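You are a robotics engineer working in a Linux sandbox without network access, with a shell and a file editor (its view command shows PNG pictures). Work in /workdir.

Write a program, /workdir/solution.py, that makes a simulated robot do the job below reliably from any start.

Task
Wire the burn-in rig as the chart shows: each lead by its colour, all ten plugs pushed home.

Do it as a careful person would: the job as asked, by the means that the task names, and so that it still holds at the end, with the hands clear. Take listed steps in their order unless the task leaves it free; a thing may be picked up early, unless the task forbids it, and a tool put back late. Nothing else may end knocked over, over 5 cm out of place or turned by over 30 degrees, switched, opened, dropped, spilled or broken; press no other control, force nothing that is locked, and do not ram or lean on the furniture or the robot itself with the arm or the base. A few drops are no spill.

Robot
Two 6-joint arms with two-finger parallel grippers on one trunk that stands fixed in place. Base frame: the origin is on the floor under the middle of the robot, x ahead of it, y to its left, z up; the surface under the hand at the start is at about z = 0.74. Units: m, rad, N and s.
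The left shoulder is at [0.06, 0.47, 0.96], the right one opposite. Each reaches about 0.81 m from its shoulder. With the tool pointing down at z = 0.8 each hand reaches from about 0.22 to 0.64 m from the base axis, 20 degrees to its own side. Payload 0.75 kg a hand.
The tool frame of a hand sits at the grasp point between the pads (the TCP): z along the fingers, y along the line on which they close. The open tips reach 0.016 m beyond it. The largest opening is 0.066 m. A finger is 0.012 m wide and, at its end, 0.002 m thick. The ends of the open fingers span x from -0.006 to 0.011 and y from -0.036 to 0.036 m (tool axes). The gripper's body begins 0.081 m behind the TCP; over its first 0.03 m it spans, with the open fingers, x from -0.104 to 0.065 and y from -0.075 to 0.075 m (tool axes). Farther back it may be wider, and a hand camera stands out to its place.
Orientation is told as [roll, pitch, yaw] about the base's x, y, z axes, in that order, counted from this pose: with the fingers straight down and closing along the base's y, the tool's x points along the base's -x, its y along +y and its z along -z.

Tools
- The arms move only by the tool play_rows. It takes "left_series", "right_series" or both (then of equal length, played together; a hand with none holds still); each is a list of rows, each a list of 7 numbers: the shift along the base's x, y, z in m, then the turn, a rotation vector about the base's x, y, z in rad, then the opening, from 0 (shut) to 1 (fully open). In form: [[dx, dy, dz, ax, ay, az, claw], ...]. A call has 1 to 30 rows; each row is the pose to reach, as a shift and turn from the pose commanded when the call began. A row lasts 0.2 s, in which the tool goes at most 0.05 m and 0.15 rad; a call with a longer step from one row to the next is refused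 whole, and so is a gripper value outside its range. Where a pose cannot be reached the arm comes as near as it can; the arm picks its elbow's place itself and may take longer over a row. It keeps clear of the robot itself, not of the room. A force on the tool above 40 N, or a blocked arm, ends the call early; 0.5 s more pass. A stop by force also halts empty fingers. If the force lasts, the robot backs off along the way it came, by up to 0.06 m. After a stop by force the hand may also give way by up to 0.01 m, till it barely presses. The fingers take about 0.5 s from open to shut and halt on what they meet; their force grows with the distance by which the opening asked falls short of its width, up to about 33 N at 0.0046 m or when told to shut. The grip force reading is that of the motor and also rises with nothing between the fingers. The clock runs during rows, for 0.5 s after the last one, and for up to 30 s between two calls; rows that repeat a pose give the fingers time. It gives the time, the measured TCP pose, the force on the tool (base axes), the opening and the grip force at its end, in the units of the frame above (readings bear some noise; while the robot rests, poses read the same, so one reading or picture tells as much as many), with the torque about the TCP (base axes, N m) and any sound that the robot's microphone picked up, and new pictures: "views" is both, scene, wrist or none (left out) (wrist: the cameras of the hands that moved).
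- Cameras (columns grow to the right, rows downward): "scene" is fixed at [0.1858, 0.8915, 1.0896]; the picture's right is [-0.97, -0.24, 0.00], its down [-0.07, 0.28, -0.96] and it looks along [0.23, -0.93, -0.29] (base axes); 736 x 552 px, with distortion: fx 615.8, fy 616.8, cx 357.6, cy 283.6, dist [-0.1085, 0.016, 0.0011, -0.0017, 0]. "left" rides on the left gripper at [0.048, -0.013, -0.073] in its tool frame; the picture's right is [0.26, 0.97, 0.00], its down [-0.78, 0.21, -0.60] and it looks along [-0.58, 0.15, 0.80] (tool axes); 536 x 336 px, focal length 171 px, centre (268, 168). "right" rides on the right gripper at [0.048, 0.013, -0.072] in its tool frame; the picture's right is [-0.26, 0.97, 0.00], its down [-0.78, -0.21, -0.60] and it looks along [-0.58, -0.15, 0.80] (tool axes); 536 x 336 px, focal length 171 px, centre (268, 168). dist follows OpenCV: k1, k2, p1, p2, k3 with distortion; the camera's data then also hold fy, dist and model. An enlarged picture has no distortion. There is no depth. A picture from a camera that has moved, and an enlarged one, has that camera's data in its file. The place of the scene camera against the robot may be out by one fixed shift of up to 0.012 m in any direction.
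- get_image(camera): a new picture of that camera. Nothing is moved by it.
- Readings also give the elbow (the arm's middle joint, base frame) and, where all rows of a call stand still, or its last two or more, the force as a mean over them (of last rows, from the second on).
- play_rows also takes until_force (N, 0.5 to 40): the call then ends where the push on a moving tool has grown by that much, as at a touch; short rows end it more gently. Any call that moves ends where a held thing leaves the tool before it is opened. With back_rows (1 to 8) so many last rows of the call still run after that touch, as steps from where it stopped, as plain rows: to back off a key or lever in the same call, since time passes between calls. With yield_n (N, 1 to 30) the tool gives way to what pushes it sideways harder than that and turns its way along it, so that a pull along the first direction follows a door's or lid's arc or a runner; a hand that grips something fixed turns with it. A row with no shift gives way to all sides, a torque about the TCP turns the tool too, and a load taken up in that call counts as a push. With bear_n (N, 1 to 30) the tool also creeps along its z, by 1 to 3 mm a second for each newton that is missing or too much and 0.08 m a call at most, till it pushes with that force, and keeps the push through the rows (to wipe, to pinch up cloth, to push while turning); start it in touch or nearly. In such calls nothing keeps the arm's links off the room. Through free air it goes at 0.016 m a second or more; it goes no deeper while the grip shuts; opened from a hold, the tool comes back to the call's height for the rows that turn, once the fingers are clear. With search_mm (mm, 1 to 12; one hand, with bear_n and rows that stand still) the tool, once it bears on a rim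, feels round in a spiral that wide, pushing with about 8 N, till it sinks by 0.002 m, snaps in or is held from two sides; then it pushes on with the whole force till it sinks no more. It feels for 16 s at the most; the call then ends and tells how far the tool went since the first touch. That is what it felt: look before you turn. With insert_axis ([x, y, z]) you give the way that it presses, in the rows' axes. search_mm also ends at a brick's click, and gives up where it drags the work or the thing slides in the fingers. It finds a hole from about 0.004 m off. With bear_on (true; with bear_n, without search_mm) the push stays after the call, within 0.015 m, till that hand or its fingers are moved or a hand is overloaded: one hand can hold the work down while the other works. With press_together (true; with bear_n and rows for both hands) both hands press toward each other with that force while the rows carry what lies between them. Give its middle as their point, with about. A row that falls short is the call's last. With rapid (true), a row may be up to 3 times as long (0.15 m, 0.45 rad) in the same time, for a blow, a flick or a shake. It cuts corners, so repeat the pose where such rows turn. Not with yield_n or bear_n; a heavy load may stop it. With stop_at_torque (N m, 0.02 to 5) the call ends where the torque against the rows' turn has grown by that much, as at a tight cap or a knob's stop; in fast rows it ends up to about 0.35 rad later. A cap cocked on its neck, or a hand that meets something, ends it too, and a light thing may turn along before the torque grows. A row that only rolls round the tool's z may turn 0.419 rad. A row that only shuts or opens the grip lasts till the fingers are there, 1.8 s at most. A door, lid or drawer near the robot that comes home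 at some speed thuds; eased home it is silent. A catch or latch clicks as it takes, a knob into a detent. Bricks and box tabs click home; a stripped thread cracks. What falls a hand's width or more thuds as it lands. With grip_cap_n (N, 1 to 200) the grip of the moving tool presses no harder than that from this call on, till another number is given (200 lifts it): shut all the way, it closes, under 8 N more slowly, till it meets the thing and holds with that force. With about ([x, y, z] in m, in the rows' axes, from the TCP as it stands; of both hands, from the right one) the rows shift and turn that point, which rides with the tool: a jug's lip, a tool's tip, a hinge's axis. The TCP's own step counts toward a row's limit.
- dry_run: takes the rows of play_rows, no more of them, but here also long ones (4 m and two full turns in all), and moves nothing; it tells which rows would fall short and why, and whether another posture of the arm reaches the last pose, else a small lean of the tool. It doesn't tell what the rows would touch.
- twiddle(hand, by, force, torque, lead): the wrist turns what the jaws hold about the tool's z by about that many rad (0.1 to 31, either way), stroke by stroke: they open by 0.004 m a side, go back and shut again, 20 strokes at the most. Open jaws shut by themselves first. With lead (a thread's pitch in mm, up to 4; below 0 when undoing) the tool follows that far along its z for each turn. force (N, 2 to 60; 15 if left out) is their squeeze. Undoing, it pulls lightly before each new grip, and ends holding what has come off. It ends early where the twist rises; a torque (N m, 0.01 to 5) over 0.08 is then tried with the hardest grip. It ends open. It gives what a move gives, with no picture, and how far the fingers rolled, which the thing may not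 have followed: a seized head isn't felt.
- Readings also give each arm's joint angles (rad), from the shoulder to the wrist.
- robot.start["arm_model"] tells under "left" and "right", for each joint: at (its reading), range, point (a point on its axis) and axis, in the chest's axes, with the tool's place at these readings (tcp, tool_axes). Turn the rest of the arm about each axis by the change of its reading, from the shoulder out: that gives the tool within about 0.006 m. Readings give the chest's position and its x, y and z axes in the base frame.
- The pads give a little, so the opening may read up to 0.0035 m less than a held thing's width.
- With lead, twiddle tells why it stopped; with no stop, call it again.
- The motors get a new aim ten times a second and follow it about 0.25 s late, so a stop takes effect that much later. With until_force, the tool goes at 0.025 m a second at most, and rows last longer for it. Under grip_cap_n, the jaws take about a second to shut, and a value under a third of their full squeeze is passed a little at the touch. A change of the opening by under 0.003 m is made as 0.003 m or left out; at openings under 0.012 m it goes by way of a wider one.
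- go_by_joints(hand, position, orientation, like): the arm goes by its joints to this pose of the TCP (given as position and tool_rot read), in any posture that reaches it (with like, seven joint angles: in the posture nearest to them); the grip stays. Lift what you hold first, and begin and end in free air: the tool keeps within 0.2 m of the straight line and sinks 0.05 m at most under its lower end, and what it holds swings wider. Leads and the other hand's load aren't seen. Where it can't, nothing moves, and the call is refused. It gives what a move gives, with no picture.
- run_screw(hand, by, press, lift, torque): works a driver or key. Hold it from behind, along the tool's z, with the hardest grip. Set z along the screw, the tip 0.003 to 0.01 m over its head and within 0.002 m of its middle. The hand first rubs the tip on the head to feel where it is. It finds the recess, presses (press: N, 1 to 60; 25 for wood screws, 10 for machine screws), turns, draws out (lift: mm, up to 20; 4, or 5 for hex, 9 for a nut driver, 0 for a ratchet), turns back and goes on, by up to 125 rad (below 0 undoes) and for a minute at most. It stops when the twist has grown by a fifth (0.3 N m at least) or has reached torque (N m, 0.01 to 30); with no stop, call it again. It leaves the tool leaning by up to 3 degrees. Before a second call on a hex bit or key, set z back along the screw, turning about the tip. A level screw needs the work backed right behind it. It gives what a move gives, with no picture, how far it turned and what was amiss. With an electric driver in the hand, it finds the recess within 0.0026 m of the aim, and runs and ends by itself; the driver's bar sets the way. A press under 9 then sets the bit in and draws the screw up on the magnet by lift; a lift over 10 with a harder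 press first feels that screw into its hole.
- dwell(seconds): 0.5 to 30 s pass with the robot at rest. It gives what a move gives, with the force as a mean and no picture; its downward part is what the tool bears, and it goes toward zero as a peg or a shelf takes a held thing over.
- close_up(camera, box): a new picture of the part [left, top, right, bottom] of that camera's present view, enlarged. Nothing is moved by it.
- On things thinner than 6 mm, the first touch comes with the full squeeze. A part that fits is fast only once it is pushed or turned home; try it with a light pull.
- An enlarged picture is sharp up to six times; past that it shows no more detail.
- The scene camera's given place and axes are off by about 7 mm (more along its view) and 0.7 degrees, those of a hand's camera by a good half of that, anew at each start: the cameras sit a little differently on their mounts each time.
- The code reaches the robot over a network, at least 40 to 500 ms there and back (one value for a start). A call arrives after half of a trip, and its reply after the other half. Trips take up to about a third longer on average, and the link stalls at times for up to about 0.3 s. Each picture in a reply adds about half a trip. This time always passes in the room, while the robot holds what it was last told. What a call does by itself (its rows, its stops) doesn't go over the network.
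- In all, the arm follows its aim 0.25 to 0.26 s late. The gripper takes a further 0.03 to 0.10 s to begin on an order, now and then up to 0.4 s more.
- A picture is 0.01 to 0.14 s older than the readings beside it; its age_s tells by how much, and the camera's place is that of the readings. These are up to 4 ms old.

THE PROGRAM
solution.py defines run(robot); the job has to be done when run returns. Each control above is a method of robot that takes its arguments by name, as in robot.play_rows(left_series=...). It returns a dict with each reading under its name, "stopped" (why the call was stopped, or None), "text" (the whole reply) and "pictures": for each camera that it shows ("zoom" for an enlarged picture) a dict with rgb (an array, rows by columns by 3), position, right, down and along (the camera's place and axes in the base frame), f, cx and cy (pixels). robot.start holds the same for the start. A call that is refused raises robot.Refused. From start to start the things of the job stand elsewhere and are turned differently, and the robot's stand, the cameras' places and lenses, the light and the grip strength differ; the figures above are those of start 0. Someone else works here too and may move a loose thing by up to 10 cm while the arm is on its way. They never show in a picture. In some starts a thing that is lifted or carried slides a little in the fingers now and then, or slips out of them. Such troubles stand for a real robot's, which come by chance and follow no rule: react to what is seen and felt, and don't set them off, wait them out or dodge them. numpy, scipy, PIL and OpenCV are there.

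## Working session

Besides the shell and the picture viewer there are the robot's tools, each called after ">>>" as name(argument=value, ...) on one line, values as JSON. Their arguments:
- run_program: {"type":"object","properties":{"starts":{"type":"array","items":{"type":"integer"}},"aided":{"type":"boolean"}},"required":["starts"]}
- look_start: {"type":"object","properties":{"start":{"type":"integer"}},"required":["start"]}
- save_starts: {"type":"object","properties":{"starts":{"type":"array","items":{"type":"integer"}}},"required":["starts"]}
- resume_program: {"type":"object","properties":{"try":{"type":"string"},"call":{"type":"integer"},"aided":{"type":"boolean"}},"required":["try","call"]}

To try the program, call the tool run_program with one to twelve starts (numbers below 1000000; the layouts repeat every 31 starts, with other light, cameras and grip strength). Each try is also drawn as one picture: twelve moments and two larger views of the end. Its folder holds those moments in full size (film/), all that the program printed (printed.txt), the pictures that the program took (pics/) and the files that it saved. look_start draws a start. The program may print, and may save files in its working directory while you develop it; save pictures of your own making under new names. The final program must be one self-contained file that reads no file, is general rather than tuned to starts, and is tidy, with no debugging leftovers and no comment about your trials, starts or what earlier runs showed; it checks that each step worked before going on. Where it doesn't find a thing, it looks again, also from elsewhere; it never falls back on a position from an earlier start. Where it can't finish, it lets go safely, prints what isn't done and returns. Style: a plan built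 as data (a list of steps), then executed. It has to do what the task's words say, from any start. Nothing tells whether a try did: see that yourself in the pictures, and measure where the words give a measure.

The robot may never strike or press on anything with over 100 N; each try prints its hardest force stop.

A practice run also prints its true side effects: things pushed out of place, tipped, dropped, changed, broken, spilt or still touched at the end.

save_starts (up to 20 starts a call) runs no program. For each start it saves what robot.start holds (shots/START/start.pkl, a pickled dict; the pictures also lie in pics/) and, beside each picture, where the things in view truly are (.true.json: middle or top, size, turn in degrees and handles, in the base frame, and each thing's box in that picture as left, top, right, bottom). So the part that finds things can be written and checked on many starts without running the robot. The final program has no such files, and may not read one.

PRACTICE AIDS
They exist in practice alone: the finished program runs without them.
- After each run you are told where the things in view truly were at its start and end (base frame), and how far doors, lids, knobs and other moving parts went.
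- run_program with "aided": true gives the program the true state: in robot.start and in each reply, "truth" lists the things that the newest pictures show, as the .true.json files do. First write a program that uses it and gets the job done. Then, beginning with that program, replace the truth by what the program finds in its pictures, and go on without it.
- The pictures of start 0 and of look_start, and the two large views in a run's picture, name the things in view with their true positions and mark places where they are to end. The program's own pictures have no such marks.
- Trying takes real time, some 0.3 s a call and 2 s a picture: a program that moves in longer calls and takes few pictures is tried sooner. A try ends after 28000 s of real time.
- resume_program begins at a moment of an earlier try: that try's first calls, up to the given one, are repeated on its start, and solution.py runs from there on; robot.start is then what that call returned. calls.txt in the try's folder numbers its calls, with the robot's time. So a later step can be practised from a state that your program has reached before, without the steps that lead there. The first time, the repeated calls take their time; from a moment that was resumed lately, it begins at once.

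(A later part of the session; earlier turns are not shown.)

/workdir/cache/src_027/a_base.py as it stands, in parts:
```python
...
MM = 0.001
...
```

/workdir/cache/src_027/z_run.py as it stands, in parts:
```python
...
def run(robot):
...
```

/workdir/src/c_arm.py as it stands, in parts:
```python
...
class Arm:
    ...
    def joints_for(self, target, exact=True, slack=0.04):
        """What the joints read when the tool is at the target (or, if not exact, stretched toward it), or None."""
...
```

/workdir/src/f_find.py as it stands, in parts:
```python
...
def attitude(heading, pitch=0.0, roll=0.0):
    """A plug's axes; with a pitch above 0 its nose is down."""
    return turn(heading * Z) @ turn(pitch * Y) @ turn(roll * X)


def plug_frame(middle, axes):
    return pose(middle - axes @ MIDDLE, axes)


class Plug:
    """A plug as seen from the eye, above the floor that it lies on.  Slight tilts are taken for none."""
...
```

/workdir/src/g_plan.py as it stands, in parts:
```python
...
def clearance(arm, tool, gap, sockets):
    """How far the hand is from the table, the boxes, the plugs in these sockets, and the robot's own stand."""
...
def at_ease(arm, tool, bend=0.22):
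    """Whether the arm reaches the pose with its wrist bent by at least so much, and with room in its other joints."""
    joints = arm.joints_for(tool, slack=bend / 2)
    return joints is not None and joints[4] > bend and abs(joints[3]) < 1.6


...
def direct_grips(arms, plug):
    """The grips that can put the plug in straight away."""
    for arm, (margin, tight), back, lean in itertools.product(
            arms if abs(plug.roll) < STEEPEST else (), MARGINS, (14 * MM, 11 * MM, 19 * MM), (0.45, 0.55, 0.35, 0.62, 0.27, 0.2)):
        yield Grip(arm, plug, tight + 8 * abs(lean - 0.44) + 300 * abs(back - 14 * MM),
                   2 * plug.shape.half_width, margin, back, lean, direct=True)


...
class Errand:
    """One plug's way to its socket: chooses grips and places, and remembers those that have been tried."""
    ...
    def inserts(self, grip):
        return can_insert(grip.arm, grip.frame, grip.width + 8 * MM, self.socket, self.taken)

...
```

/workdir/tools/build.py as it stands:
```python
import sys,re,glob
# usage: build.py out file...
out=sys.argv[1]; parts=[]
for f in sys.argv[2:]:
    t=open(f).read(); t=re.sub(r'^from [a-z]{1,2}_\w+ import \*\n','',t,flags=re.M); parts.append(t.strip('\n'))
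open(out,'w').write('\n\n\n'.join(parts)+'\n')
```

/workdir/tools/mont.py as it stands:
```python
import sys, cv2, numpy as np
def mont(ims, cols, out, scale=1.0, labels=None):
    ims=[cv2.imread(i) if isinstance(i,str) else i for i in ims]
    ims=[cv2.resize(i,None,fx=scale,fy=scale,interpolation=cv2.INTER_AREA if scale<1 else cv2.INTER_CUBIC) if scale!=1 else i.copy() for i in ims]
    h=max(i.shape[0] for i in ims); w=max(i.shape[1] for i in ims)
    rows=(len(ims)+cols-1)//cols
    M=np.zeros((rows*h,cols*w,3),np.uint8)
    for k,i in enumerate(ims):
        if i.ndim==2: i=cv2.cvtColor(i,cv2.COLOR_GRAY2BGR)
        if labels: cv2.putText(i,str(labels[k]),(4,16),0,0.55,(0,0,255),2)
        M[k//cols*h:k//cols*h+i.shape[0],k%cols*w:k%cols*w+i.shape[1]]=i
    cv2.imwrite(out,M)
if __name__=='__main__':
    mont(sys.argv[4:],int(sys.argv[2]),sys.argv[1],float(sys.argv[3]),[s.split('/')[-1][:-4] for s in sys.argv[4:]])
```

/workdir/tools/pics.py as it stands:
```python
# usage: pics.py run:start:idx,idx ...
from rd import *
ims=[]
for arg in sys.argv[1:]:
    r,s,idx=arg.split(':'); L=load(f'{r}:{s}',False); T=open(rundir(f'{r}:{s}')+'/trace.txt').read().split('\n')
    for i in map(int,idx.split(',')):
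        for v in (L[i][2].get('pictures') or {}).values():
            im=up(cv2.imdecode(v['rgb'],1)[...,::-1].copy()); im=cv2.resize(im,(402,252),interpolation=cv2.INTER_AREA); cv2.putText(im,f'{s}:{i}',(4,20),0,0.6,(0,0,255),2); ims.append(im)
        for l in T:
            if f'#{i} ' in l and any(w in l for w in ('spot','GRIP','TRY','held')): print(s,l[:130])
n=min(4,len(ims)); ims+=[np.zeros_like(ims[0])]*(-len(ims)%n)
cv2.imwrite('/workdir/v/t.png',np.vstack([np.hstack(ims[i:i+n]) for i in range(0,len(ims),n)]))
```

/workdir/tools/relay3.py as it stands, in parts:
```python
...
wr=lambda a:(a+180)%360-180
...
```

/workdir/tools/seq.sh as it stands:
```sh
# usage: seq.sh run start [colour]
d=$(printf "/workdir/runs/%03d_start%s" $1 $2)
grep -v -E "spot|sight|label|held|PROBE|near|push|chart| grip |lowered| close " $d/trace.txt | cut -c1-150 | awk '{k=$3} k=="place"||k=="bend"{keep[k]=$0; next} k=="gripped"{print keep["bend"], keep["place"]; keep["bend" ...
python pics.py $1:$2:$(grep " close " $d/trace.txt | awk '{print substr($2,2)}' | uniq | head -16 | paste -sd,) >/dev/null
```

View /workdir/runs/038_start37/film.png

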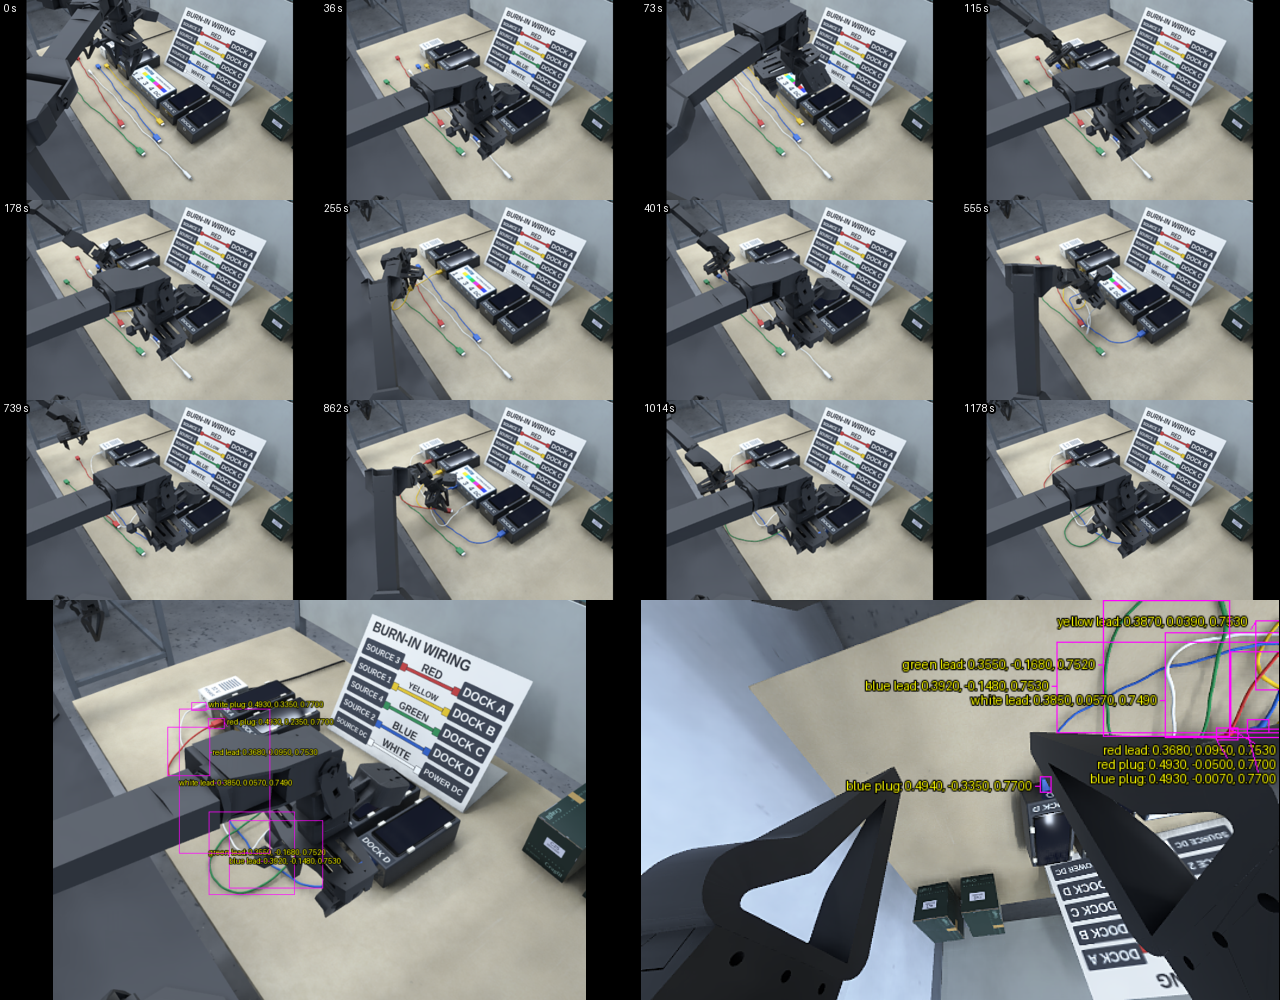

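```bash
cd /workdir/tools; sh seq.sh 38 28 | cut -c1-170 | sed -n 9,75p; grep " close " ../runs/038_start28/trace.txt | awk '{print substr($2,2)}' | uniq | paste -sd,
```

```text
 136 #80 GRIP [-120.1 -288.6 8.2] -104.77 0.00 0.00 (right direct 14.00 0.45 0.00 0.00 12.00 8.50)
150 #80 gripped 10.50
 187 #101 HEARD snap
 188 #101 snap [ 0.8 0.1 -0.2 4.4 -1.2 -6.2]
 191 #101 SEATED SOURCE DC
 202 #126 GRIP [ -26.1 -168.8 4.5] -91.64 0.00 0.00 (right relay 39.00 0.00 0 0.32 12.00 8.50)
 202 #126 bend 0.05  202 #126 place 4.82 ([-135. -60. 6.] 0.00)
221 #126 gripped 6.20
 237 #126 laid 6.20 [-0.6 -1.2 1.3 -5.9 8.3 -2. ]
 264 #156 GRIP [-130.9 -111. 7.9] 79.55 0.00 -1.54 (right relay 39.00 0.00 0 1.11 12.00 8.50)
 264 #156 bend 0.00  264 #156 place 9.44 ([-105. 60. 6.] 0.00)
283 #156 gripped 6.20
 305 #156 laid 6.20 [ 0.4 -0. 1.1 1.1 0.4 -3.1]
 312 #156 HEARD thud
 318 #187 GRIP [-186.9 2.3 7.5] -47.76 0.00 0.00 (right relay 7.00 0.00 0 -0.11 12.00 8.50)
 318 #187 bend 2.20  318 #187 place 2.14 ([-150. 15. 6.] 45.00)
334 #187 gripped 11.10
 352 #187 laid 10.80 [-0.5 1.9 1.3 8.9 -1.5 4.2]
 378 #219 GRIP [-152.4 -0.3 11.5] 1.97 0.00 -1.30 (left relay 39.00 0.00 0 0.87 12.00 8.50)
 378 #219 bend 1.75  378 #219 place 5.45 ([-180. 105. 6.] 90.00)
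393 #219 gripped 6.20
 411 #219 laid 5.90 [-0.2 0.2 0.2 3.7 -3.7 3.6]
 428 #247 GRIP [-170.5 98.7 11.5] 61.25 0.00 -1.10 (left relay 39.00 0.20 3.14 1.10 12.00 8.50)
 428 #247 bend 0.85  428 #247 place 3.92 ([-180. 165. 6.] 90.00)
439 #247 gripped 6.20
 457 #247 laid 5.40 [-0.8 -1. 2.6 -7.9 -5.8 0.1]
 478 #273 GRIP [-169.1 145.7 11.2] 57.66 0.00 -1.01 (left relay 39.00 0.20 3.14 1.01 12.00 8.50)
 478 #273 bend 0.85  478 #273 place 3.91 ([-180. 225. 6.] 90.00)
490 #273 gripped 5.90
 508 #273 laid 5.90 [-0.9 -1.1 1.1 1.1 -5.5 -0.8]
 523 #298 GRIP [-150.9 173.1 11.5] 31.89 0.00 -0.93 (left relay 39.00 0.00 0 0.73 12.00 8.50)
 523 #298 bend 0.95  523 #298 place 3.53 ([-165. 285. 6.] 90.00)
535 #298 gripped 6.20
 554 #298 laid 6.20 [-1.6 -0.4 2.5 -0.3 -5.5 3.6]
 564 #321 GRIP [-156.1 260.1 11.5] 36.18 0.00 -0.90 (left relay 39.00 0.00 0 0.90 12.00 8.50)
 564 #321 bend 0.90  564 #321 place 7.52 ([-105. 135. 6.] 0.00)
578 #321 gripped 6.50
 593 #321 laid 6.50 [-3.5 -1.4 -1.6 5.3 1. 0.3]
 611 #343 GRIP [-107. 132.2 10.9] -16.24 0.00 -1.01 (left relay 39.00 0.00 0 0.69 12.00 8.50)
 611 #343 bend 0.95  611 #343 place 4.56 ([-165. 345. 6.] 90.00)
626 #343 gripped 6.20
 649 #343 laid 6.20 [-1.3 -0.5 0.4 1.9 1.1 4.7]
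 660 #371 GRIP [-146. 305.3 10.7] 32.81 0.00 -0.71 (left relay 39.00 0.00 0 0.71 12.00 8.50)
 660 #371 bend 0.80  660 #371 place 7.23 ([-180. 285. 6.] 90.00)
673 #371 gripped 6.50
 685 #371 laid 6.50 [ 0.2 -0.1 0.7 -4.5 -1.8 2.2]
 705 #394 GRIP [-170.7 277.9 11. ] 45.21 0.00 -0.68 (left relay 39.00 0.20 3.14 0.68 12.00 8.50)
 705 #394 bend 0.80  705 #394 place 6.69 ([-120. 195. 6.] 0.00)
720 #394 gripped 6.20
 736 #394 laid 6.20 [ 0.4 0.2 3.1 -2.6 -3.7 1.5]
 756 #421 GRIP [-120.6 192.7 11. ] -10.52 0.00 -0.76 (left relay 39.00 0.00 0 0.76 12.00 8.50)
 756 #421 bend 0.95  756 #421 place 4.72 ([-180. 405. 6.] 90.00)
772 #421 gripped 6.50
 794 #421 laid 6.50 [ 0. -0.1 2.3 2.1 -5.9 1.4]
 797 #421 FAILED plug the yellow lead into SOURCE 1
 808 #450 GRIP [-23.3 183.3 5.9] 82.40 0.00 0.00 (left relay 39.00 0.00 0 -0.32 12.00 8.50)
 808 #450 bend 0.00  808 #450 place 2.93 ([-120. 180. 6.] 45.00)
824 #450 gripped 5.10
 842 #450 laid 5.10 [ 0.3 1.3 -0.1 -0.9 -4.8 4. ]
 852 #476 GRIP [-126.4 200.5 6.7] 65.54 0.00 0.00 (left direct 14.00 0.45 0.00 0.00 12.00 8.50)
866 #476 gripped 18.90
 903 #496 HEARD snap
 904 #496 snap [ 0.9 -0.3 -0. -2.3 7.7 6.1]
 907 #496 SEATED SOURCE 2
 916 #521 GRIP [-32.4 219.7 5.2] 52.72 0.00 0.00 (left direct 14.00 0.62 0.00 0.00 12.00 8.50)
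928 #521 gripped 18.90
 957 #538 HEARD snap
58,80,126,156,187,219,247,273,298,321,343,371,391,394,421,450,476,521,562,640,685,727,775,802,848,851,884,965,982,1009
```

View /workdir/v/t.png

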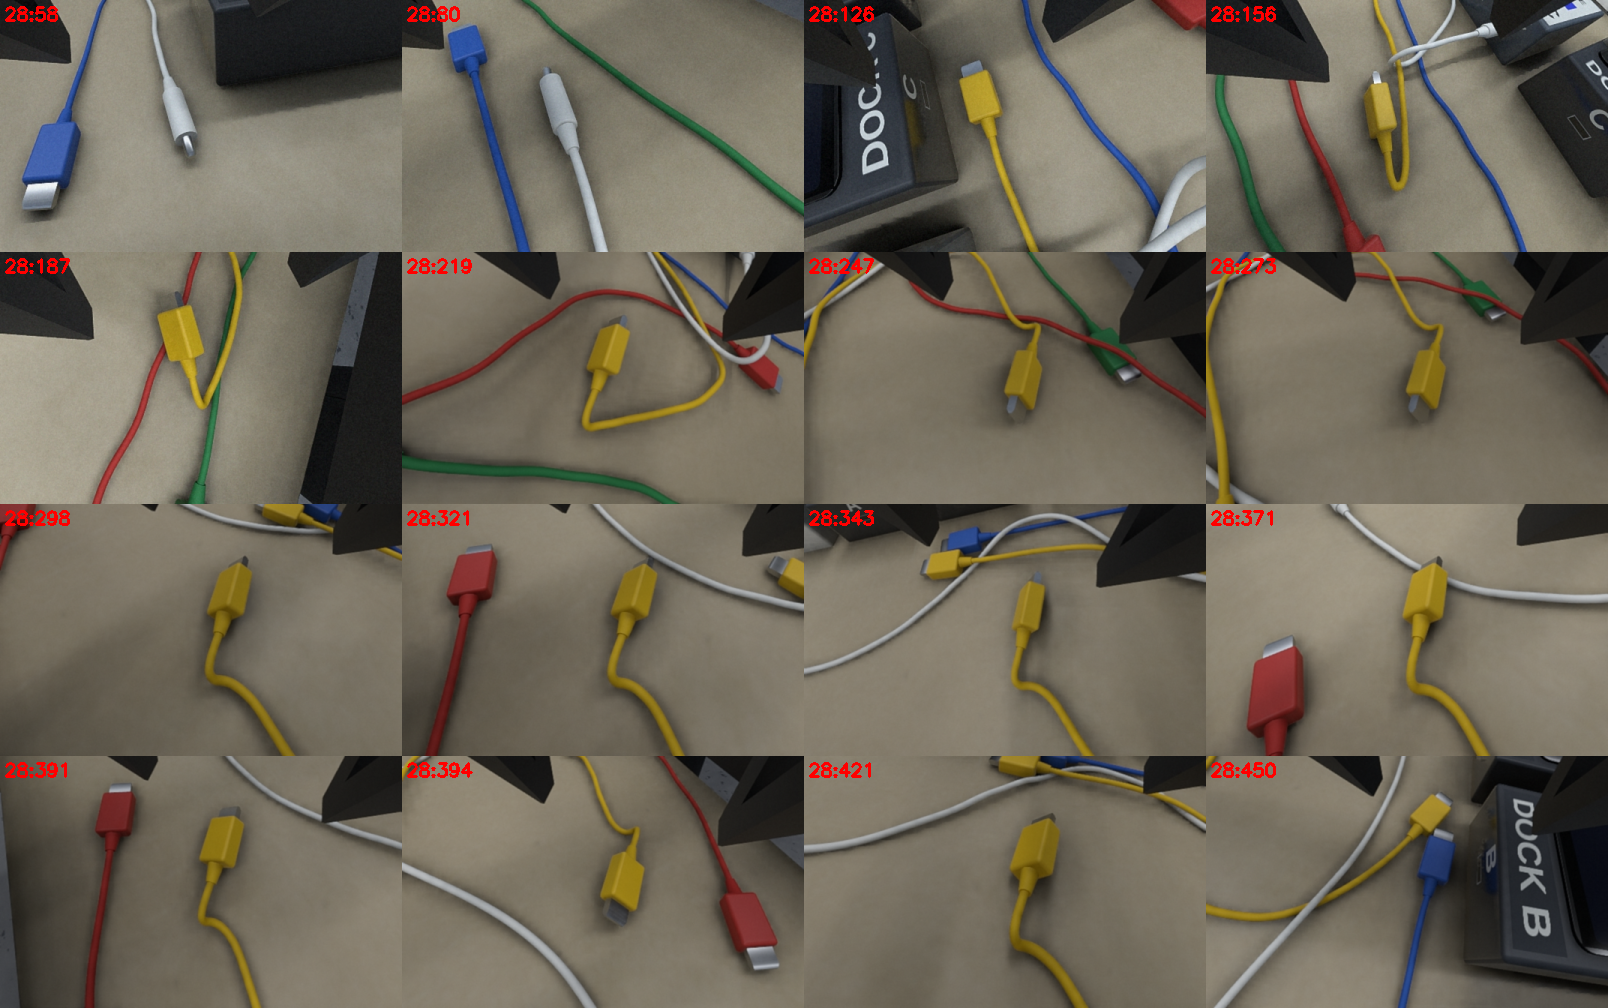

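```bash
cd /workdir/tools; sh seq.sh 38 28 | cut -c1-170 | tail -24; sh seq.sh 38 30 | cut -c1-170 | sed -n 1,50p; python pics.py 38:28:848,851,884,965,982,1009 32:20:116,146 >/dev/null
```

```text
1570 #942 at socket DOCK D 0.97 [ 0.3 0.8 1. 2.1 -4.6 -72. ]
1617 #965 GRIP [-158.9 368.3 10.4] 7.51 0.00 -0.71 (left relay 39.00 0.00 0 0.71 12.00 8.50)
1617 #965 bend 0.90 1617 #965 place 5.47 ([-150. 450. 6.] 90.00)
1633 #965 gripped 11.10
1636 #965 NOT PICKED True
1646 #982 GRIP [-156.3 370.9 10.5] 6.82 0.00 -0.68 (left relay 50.00 0.00 0 0.68 12.00 8.50)
1646 #982 bend 0.90 1646 #982 place 5.18 ([-135. 120. 6.] 0.00)
1662 #982 gripped 2.20
1687 #982 laid 2.20 [ 0.9 1.2 2.6 -6. -2.2 -3. ]
1703 #1009 GRIP [-145.1 104.9 8.3] -65.22 0.19 0.00 (left direct 14.00 0.45 0.00 0.00 12.00 8.50)
1713 #1009 gripped 18.90
1745 #1024 HEARD snap
1746 #1024 snap [ 0.8 0. 0.1 2. -6.5 -0.6]
1749 #1024 SEATED SOURCE 1
1752 #1046 at socket POWER DC 0.90 [0.6 0.2 1. 1.2 6.2 8.3]
1755 #1048 at socket DOCK A 0.97 [ 0.7 -0.1 0.6 -1.7 5.7 28.5]
1757 #1050 at socket DOCK B 0.97 [ 0.8 -0. 0.3 -2.7 -0.3 -2.5]
1759 #1052 at socket SOURCE 1 0.98 [ 1. -0.2 0.8 -7.8 13.5 -1.9]
1761 #1054 at socket SOURCE 2 0.98 [ 0.7 -0.2 0.9 4.4 -15.3 -2.9]
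1763 #1056 at socket SOURCE 3 0.99 [ 0.3 -0.5 0.8 -14.4 10.2 45.8]
1764 #1058 at socket SOURCE 4 1.00 [ 0.2 -0.1 1.2 15.4 2. -28.7]
1772 #1061 at socket SOURCE DC 0.93 [ 0.9 0. 1.5 0.7 -20.7 3.4]
1774 #1063 at socket DOCK C 0.93 [ 1.1 0.5 0.4 -5.5 15.6 -0. ]
1776 #1065 at socket DOCK D 0.98 [ 0.2 0.6 0.9 -7.5 -6.6 -68.8]
  14 #7 seat 188 [-9.8 0.7 10.4 -5.5 -6.1 -6.4]
  18 #10 lock 0.94
  51 #30 seat 200 [ 4.8 0.5 -1.2 0.2 1.3 3.9]
  55 #33 lock 0.96
  93 #57 GRIP [ -12.2 -117.7 8.8] -76.29 0.00 -0.16 (right relay 39.00 0.40 0 0.59 12.00 8.50)
  93 #57 bend 0.05   93 #57 place 7.05 ([-60. 210. 6.] 0.00)
113 #57 gripped 5.50
 134 #57 laid 5.50 [ 0.7 0.9 0.2 2.1 -5. 0.4]
 156 #86 GRIP [-79. 203.6 10.6] 63.26 -0.17 1.54 (left relay 39.00 -0.09 0 -1.22 12.00 8.50)
 156 #86 bend 1.00  156 #86 place 13.53 ([-180. 105. 6.] -90.00)
177 #86 gripped 5.90
 196 #86 laid 5.90 [-0.5 -0.3 2.5 -3.6 -5.4 -1.9]
 216 #119 GRIP [-163.2 135. 9.7] -6.39 -0.13 1.40 (left relay 39.00 -0.06 0 -0.97 12.00 8.50)
 216 #119 bend 0.00  216 #119 place 5.80 ([-150. -45. 6.] 0.00)
234 #119 gripped 5.10
 249 #119 laid 5.10 [ 3.3 -0.4 1. 2.5 -3.1 1.8]
 266 #141 GRIP [-152.8 -44.6 8.8] -13.09 0.16 -0.24 (right direct 14.00 0.45 0.00 0.00 12.00 8.50)
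279 #141 gripped 19.10
 313 #157 HEARD snap
 315 #157 snap [ 0.8 0.1 0.1 -2.5 1.1 6.5]
 318 #157 SEATED SOURCE 3
 331 #183 GRIP [-21.7 204.2 4.9] 49.12 0.00 0.00 (left direct 19.00 0.62 0.00 0.00 7.00 8.50)
344 #183 gripped 18.70
 375 #201 HEARD snap
 376 #201 snap [ 1.1 -0.1 -0.3 7.5 -14.1 7.4]
 380 #201 SEATED DOCK B
 388 #225 GRIP [-105.7 123.4 8.1] 114.72 0.00 0.25 (left direct 14.00 0.20 0.00 0.00 12.00 8.50)
410 #225 gripped 10.90
 447 #250 no snap [ 6.6 -3.3 1.8 -10.8 10.6 5. ]
 485 #279 no snap [ 8.8 0.6 -1.6 2.2 -0.5 -7.3]
 511 #314 no snap [ 8.9 0.7 -0. 4.3 -2.2 2.1]
 514 #332 INSERT FAILED 10.90
 532 #332 laid 10.90 [-0.9 -0. 8.3 5.3 -0.7 -3.8]
 558 #354 GRIP [-67.9 95.2 10.3] 30.65 0.00 1.55 (right relay 14.00 0.20 0 -1.57 12.00 8.50)
 558 #354 bend 0.85  558 #354 place 7.47 ([-180. -375. 6.] -90.00)
574 #354 gripped 10.90
 600 #354 HEARD thud
 608 #354 laid 10.90 [-1.5 -0.2 0.7 1.3 -6.6 -1.2]
 618 #382 GRIP [-186.5 -301. 3.3] -60.93 0.00 0.00 (right relay 14.00 0.00 0 -0.11 12.00 8.50)
 618 #382 bend 0.25  618 #382 place 2.84 ([-135. -195. 6.] 0.00)
630 #382 gripped 19.50
 644 #382 laid 19.10 [ 0.7 -0.1 0.9 -3.4 -2.7 1.8]
 657 #399 GRIP [-136.3 -194.7 8.7] -0.54 0.00 0.00 (right direct 19.00 0.45 0.00 0.00 12.00 8.50)
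668 #399 gripped 18.70
 711 #416 HEARD snap
 713 #416 snap [ 0.7 -0.1 -0. 4.5 -2.6 0.2]
 716 #416 SEATED SOURCE 2
 725 #443 GRIP [ -73.1 -435. 7.7] -77.19 0.00 0.00 (right direct 14.00 0.45 0.00 0.00 12.00 8.50)
740 #443 gripped 10.50
 785 #463 HEARD snap
```

View /workdir/v/t.png

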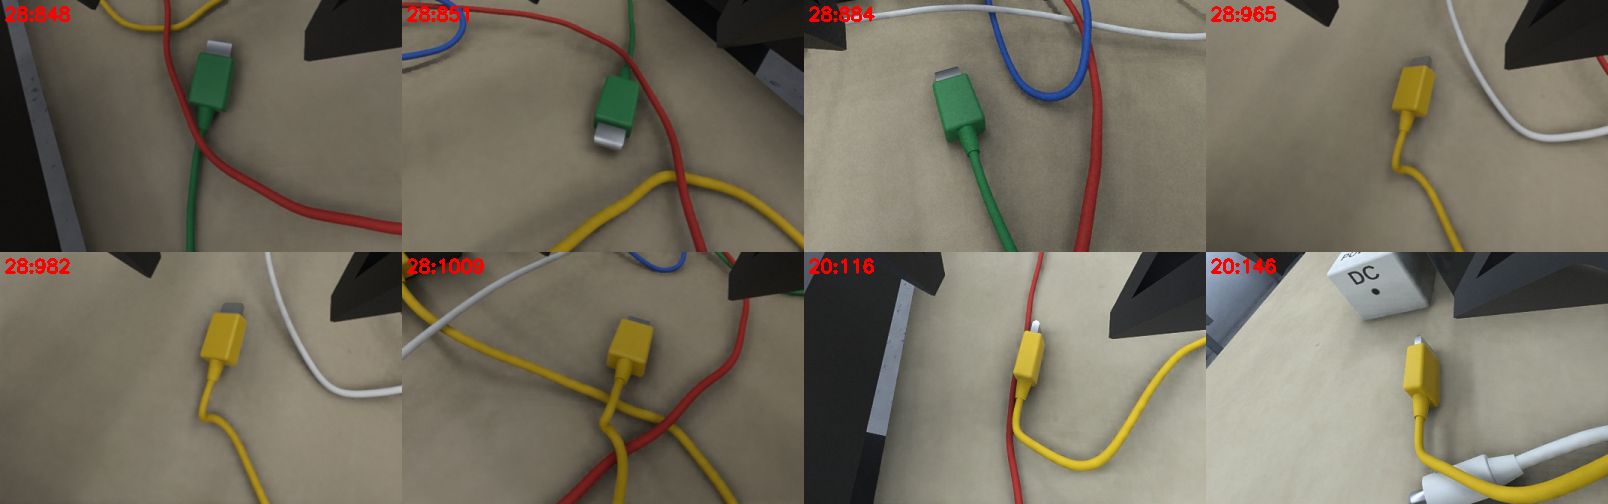

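```bash
cd /workdir/tools; cat tplan.py | head -30; (python snap.py 38:28 365; python snap.py 38:28 120) 2>&1 | tail -3; grep -E "#22[0-9] |#21[0-9] " ../runs/038_start30/trace.txt | cut -c1-170 | head -20; python pics.py 38:30:57,86,119,141,225,354,382,399 > /dev/null
```

```text
from rd import *
from h_job import *
import g_plan,time
g_plan.trace=print
L=load('22:17',False); A=arms_at(L,400)
st=[o['state'] for n,k,o in L if 'state' in o][-1]
for txt in sys.argv[1:]:
    x,y,h,p,r=map(float,txt.split(',')); plug=Plug('green',plug_frame(np.array([x,y,5+8*abs(p)+6*abs(r)])*MM,attitude(np.radians(h),p,r)))
    e=Errand(A,'green','DOCK C',{}); t=time.time(); z=np.zeros(MAP_SIZE,np.float32)
    g=e.best_grip([*direct_grips(A,plug),*moving_grips(A,plug)],z); print(txt,time.time()-t)
    if g and not g.direct: e.best_place(plug,g,z,plug.middle,0.3); print(time.time()-t)
/workdir/cache/snap_38_28_367.pkl 367 ('TRY', 'yellow', 'SOURCE 1') 1480545
/workdir/cache/snap_38_28_120.pkl 120 ('TRY', 'yellow', 'SOURCE 1') 1471774
 384 #223 sight 0.86 [-0.1 0. 0.1 0.2 0.4 -0.7]
 384 #223 spot yellow 1.00 0.88 [ 1.6 177.5 19.3] 0.00 0.11 0.33
 384 #223 spot blue 0.99 0.68 [-109.2 132.3 8.5] 114.00 0.86 0.15
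 384 #223 grip (left direct 14.00 0.45 0.00 0.00 12.00 8.50) 18.08 8.50
 388 #225 close 0.79 [ 0.1 -0.5 -11.1] 8.06 0.05 0.00 0.25
 388 #225 grip (left direct 14.00 0.20 0.00 0.00 12.00 8.50) 17.92 6.93
 388 #225 GRIP [-105.7 123.4 8.1] 114.72 0.00 0.25 (left direct 14.00 0.20 0.00 0.00 12.00 8.50)
 405 #225 lowered [ 2. -0.3 2.8 -2.8 -1. 0.3]
 410 #225 gripped 10.90 1.51 [ 3.1 -1.5 3.5 -6.7 -4.6 -0.1]
```

View /workdir/v/t.png

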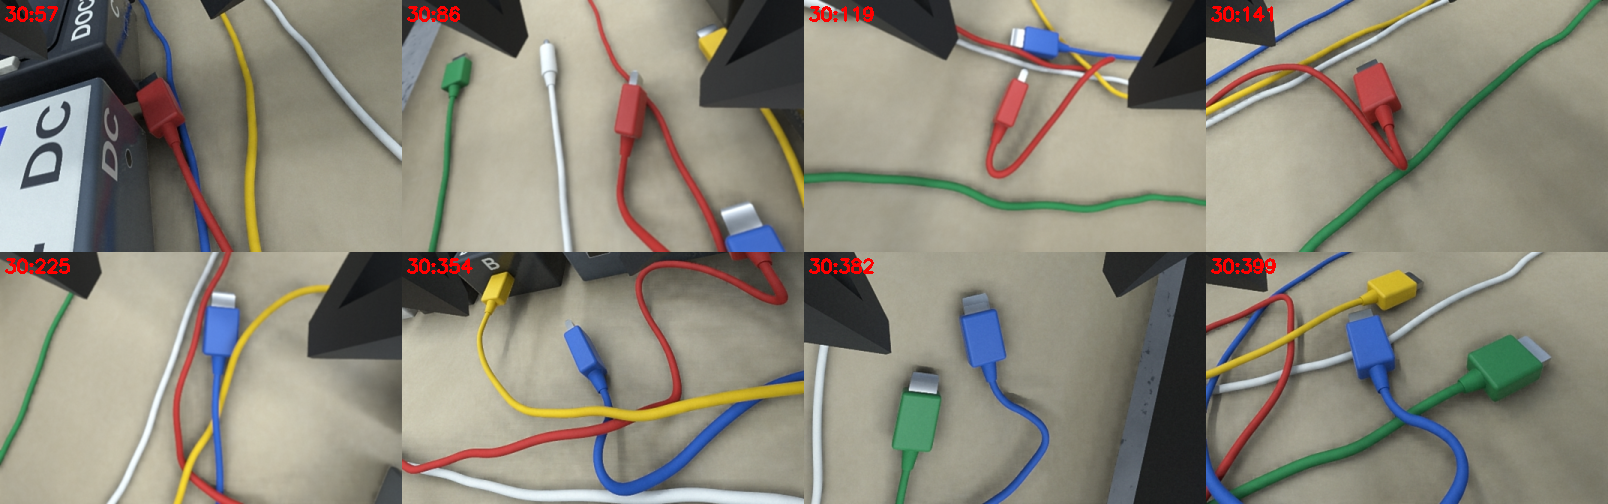

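```bash
cd /workdir/tools; sed -e '/^B=collections/,$d' relay2.py > relay3.py; cat >> relay3.py <<'E'
rows=[]
for a,b in R:
    if abs(a['roll'])>=0.3: continue
    h=np.radians(a['h']); root=a['p'][:2]-200*np.array([np.cos(h),np.sin(h)]); v=a['to'][:2]-root
    ang=abs(wr(a['toh']-np.degrees(np.arctan2(v[1],v[0])))); ch=np.linalg.norm(v); mv=np.linalg.norm((a['to']-a['p'])[:2])
    back=-(a['to']-a['p'])[:2]@np.array([np.cos(h),np.sin(h)])
    bad=abs(b['roll'])>0.4 or abs(b['pitch'])>0.5
    rows.append((ang,ch,mv,back,bad,b['direct'],abs(wr(b['h']-a['toh'])),np.linalg.norm((b['p']-a['to'])[:2]),a['back']>30))
    if bad: print(a['tag'],'back',a['back'],'ang %.0f chord %.0f move %.0f backwards %.0f'%(ang,ch,mv,back),a['p'],a['h'],'->',a['to'],a['toh'],'=>',b['pitch'],b['roll'],b['h'])
A=np.array(rows,float)
for name,col,edges in(('ang',0,[0,20,40,60,80,100,120,181]),('chord',1,[0,100,140,170,200,250,900]),('move',2,[0,60,100,150,220,900]),('backwards',3,[-900,-50,0,40,80,140,900]),('sleeve',8,[0,.5,2])):
    for lo,hi in zip(edges,edges[1:]):
        m=(A[:,col]>=lo)&(A[:,col]<hi)
        if m.any(): print(name,lo,hi,'n',m.sum(),'tilted %.2f direct %.2f spring %.0f shift %.0f'%(A[m,4].mean(),A[m,5].mean(),np.median(A[m,6]),np.median(A[m,7])))
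E
python relay3.py $(seq 15 38)
```

```text
26:10#59 back 37.0 ang 178 chord 204 move 133 backwards 40 [-12.4  95.8   6.5] 94.88 -> [-135.   45.    6.] -45.0 => 0.0 0.52 -67.23
27:1#206 back 21.0 ang 17 chord 133 move 84 backwards 74 [-23.  390.8   5.5] 35.13 -> [-60. 315.   6.] 0.0 => 0.97 1.42 44.43
28:22#233 back 14.0 ang 91 chord 144 move 181 backwards 130 [-55.2 273.8   4.5] 75.36 -> [-210.  180.    6.] 45.0 => 0.0 -0.41 80.18
28:22#330 back 7.0 ang 11 chord 49 move 160 backwards 158 [ -83.4 -113.1    5. ] -43.54 -> [-180.   15.    6.] 0.0 => 0.0 0.63 20.77
31:20#167 back 14.0 ang 116 chord 165 move 55 backwards 39 [-186.4  189.7    6.1] 140.91 -> [-180.  135.    6.] -90.0 => 0.0 1.12 -144.32
38:28#126 back 39.0 ang 142 chord 146 move 154 backwards 106 [ -26.1 -168.8    4.5] -91.64 -> [-135.  -60.    6.] 0.0 => 0.0 -1.54 79.55
38:28#187 back 7.0 ang 83 chord 218 move 39 backwards -15 [-186.9    2.3    7.5] -47.76 -> [-150.   15.    6.] 45.0 => 0.0 -1.3 1.97
38:30#57 back 39.0 ang 90 chord 133 move 331 backwards 330 [ -12.2 -117.7    8.8] -76.29 -> [-60. 210.   6.] 0.0 => -0.17 1.54 63.26
38:53#320 back 14.0 ang 83 chord 177 move 368 backwards 361 [-38.6 273.3   4.8] 76.4 -> [-195.  -60.    6.] -45.0 => 0.0 0.42 -18.07
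ang 0 20 n 71 tilted 0.03 direct 0.80 spring 4 shift 3
ang 20 40 n 63 tilted 0.00 direct 0.86 spring 5 shift 4
ang 40 60 n 19 tilted 0.00 direct 1.00 spring 8 shift 6
ang 60 80 n 20 tilted 0.00 direct 0.90 spring 22 shift 13
ang 80 100 n 21 tilted 0.19 direct 0.67 spring 36 shift 22
ang 100 120 n 11 tilted 0.09 direct 0.73 spring 31 shift 27
ang 120 181 n 17 tilted 0.12 direct 0.82 spring 24 shift 17
chord 0 100 n 13 tilted 0.08 direct 0.69 spring 13 shift 8
chord 100 140 n 13 tilted 0.15 direct 0.62 spring 44 shift 20
chord 140 170 n 40 tilted 0.07 direct 0.82 spring 18 shift 8
chord 170 200 n 76 tilted 0.01 direct 0.87 spring 6 shift 4
chord 200 250 n 63 tilted 0.03 direct 0.87 spring 13 shift 5
chord 250 900 n 17 tilted 0.00 direct 0.76 spring 4 shift 6
move 0 60 n 36 tilted 0.06 direct 0.86 spring 10 shift 7
move 60 100 n 55 tilted 0.02 direct 0.84 spring 5 shift 3
move 100 150 n 70 tilted 0.01 direct 0.84 spring 13 shift 5
move 150 220 n 45 tilted 0.07 direct 0.78 spring 11 shift 6
move 220 900 n 16 tilted 0.12 direct 0.81 spring 23 shift 16
backwards -900 -50 n 10 tilted 0.00 direct 0.80 spring 3 shift 5
backwards -50 0 n 29 tilted 0.03 direct 0.79 spring 10 shift 5
backwards 0 40 n 80 tilted 0.01 direct 0.89 spring 8 shift 4
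backwards 40 80 n 46 tilted 0.04 direct 0.85 spring 15 shift 8
backwards 80 140 n 30 tilted 0.07 direct 0.77 spring 16 shift 5
backwards 140 900 n 27 tilted 0.11 direct 0.74 spring 19 shift 13
sleeve 0 0.5 n 114 tilted 0.05 direct 0.77 spring 8 shift 4
sleeve 0.5 2 n 108 tilted 0.03 direct 0.89 spring 14 shift 8
```

```bash
cd /workdir/tools; cat > ld.py <<'E'
from rd import *
import zlib,io,importlib.util,subprocess
subprocess.run('cd /workdir && python tools/build.py cache/cur.py src/[a-z]*.py',shell=True)
spec=importlib.util.spec_from_file_location('solution','/workdir/cache/cur.py'); S=importlib.util.module_from_spec(spec); sys.modules['solution']=S; spec.loader.exec_module(S)
def snap(n): return pickle.loads(zlib.decompress(open(f'/workdir/cache/snap_{n}.pkl','rb').read()))
E
cat > t1.py <<'E'
from ld import *
job,c,s,place=snap('38_28_367'); MM=1e-3
for x,y,h,r in((-146,305,33,-.71),(-170,278,45,-.68),(-120,192,-10,-.76),(-156,260,36,-.9),(-107,132,-16,-.7),(-107,132,-16,.7),(-107,132,-16,-.55),(-107,132,-16,.55)):
    plug=S.Plug(c,S.plug_frame(np.array([x,y,10.7])*MM,S.attitude(np.radians(h),0,r))); e=S.Errand(job.arms,c,s,job.seated)
    print(x,y,h,r)
    for g in S.direct_grips(job.arms,plug):
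        if g.arm.side=='left' and g.info[2]==14 and g.info[6]==12 and g.info[3]<.5:
            j=g.arm.joints_for(g.tool)
            print('  lean',g.info[3],'cost %.1f room %.1f depth %.1f'%(g.cost,S.clearance(g.arm,g.tool,g.opening,job.seated)/MM,g.depth/MM),S.at_ease(g.arm,g.tool,.2),e.inserts(g),j)
print(job.arms[0].limits)
E
python t1.py
```

```text
-146 305 33 -0.71
  lean 0.45 cost 2.1 room -39.9 depth 2.8 False True None
  lean 0.35 cost 2.7 room -33.8 depth 2.8 False True [ 0.69  0.45  2.8   0.11 -0.91  1.27]
  lean 0.27 cost 3.4 room -27.9 depth 2.8 False True [ 0.58  0.43  2.79 -0.09 -0.85  1.32]
  lean 0.2 cost 3.9 room -22.1 depth 2.8 False True [ 0.49  0.41  2.78 -0.27 -0.8   1.38]
-170 278 45 -0.68
  lean 0.45 cost 1.7 room -50.4 depth 3.2 False True None
  lean 0.35 cost 2.3 room -44.9 depth 3.2 False True None
  lean 0.27 cost 3.0 room -42.4 depth 3.2 False True None
  lean 0.2 cost 3.5 room -39.6 depth 3.2 False True None
-120 192 -10 -0.76
-156 260 36 -0.9
-107 132 -16 -0.7
  lean 0.45 cost 2.0 room 14.4 depth 2.9 False True [ 0.71  0.55  2.26  2.31  0.53 -1.67]
  lean 0.35 cost 2.6 room 2.9 depth 2.9 False True [ 0.67  0.55  2.2   1.98  0.51 -1.39]
  lean 0.27 cost 3.2 room -4.5 depth 2.9 False True [ 0.64  0.56  2.14  1.72  0.52 -1.17]
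  lean 0.2 cost 3.8 room -9.2 depth 2.9 True True [ 0.62  0.57  2.09  1.52  0.55 -0.99]
-107 132 -16 0.7
  lean 0.45 cost 2.0 room 20.3 depth 2.9 True True [ 1.23  0.83  1.55 -0.9   1.19  1.32]
  lean 0.35 cost 2.6 room 30.0 depth 2.9 True True [ 1.2   0.85  1.47 -0.8   1.25  1.22]
  lean 0.27 cost 3.2 room 38.6 depth 2.9 True True [ 1.18  0.88  1.4  -0.73  1.31  1.16]
  lean 0.2 cost 3.8 room 38.8 depth 2.9 True True [ 1.16  0.9   1.33 -0.67  1.36  1.11]
-107 132 -16 -0.55
  lean 0.45 cost 0.1 room 24.3 depth 5.2 False True [ 0.78  0.51  2.23  2.38  0.33 -1.73]
  lean 0.35 cost 0.7 room 18.7 depth 5.2 False True [ 0.74  0.51  2.17  1.87  0.31 -1.26]
  lean 0.27 cost 1.4 room 13.4 depth 5.2 True True [ 0.71  0.52  2.11  1.5   0.35 -0.92]
  lean 0.2 cost 1.9 room 8.2 depth 5.2 True True [ 0.69  0.54  2.06  1.26  0.41 -0.7 ]
-107 132 -16 0.55
  lean 0.45 cost 0.1 room 22.7 depth 5.2 True True [ 1.19  0.75  1.66 -0.89  1.03  1.37]
  lean 0.35 cost 0.7 room 32.7 depth 5.2 True True [ 1.16  0.77  1.58 -0.77  1.08  1.25]
  lean 0.27 cost 1.4 room 41.6 depth 5.2 True True [ 1.14  0.79  1.52 -0.68  1.14  1.17]
  lean 0.2 cost 1.9 room 47.4 depth 5.2 True True [ 1.12  0.81  1.46 -0.62  1.19  1.11]
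[[-3.05  3.05]
 [-1.82  1.22]
 [ 0.03  3.11]
 [-3.05  3.05]
 [-1.83  2.2 ]
 [-3.05  3.05]]
```

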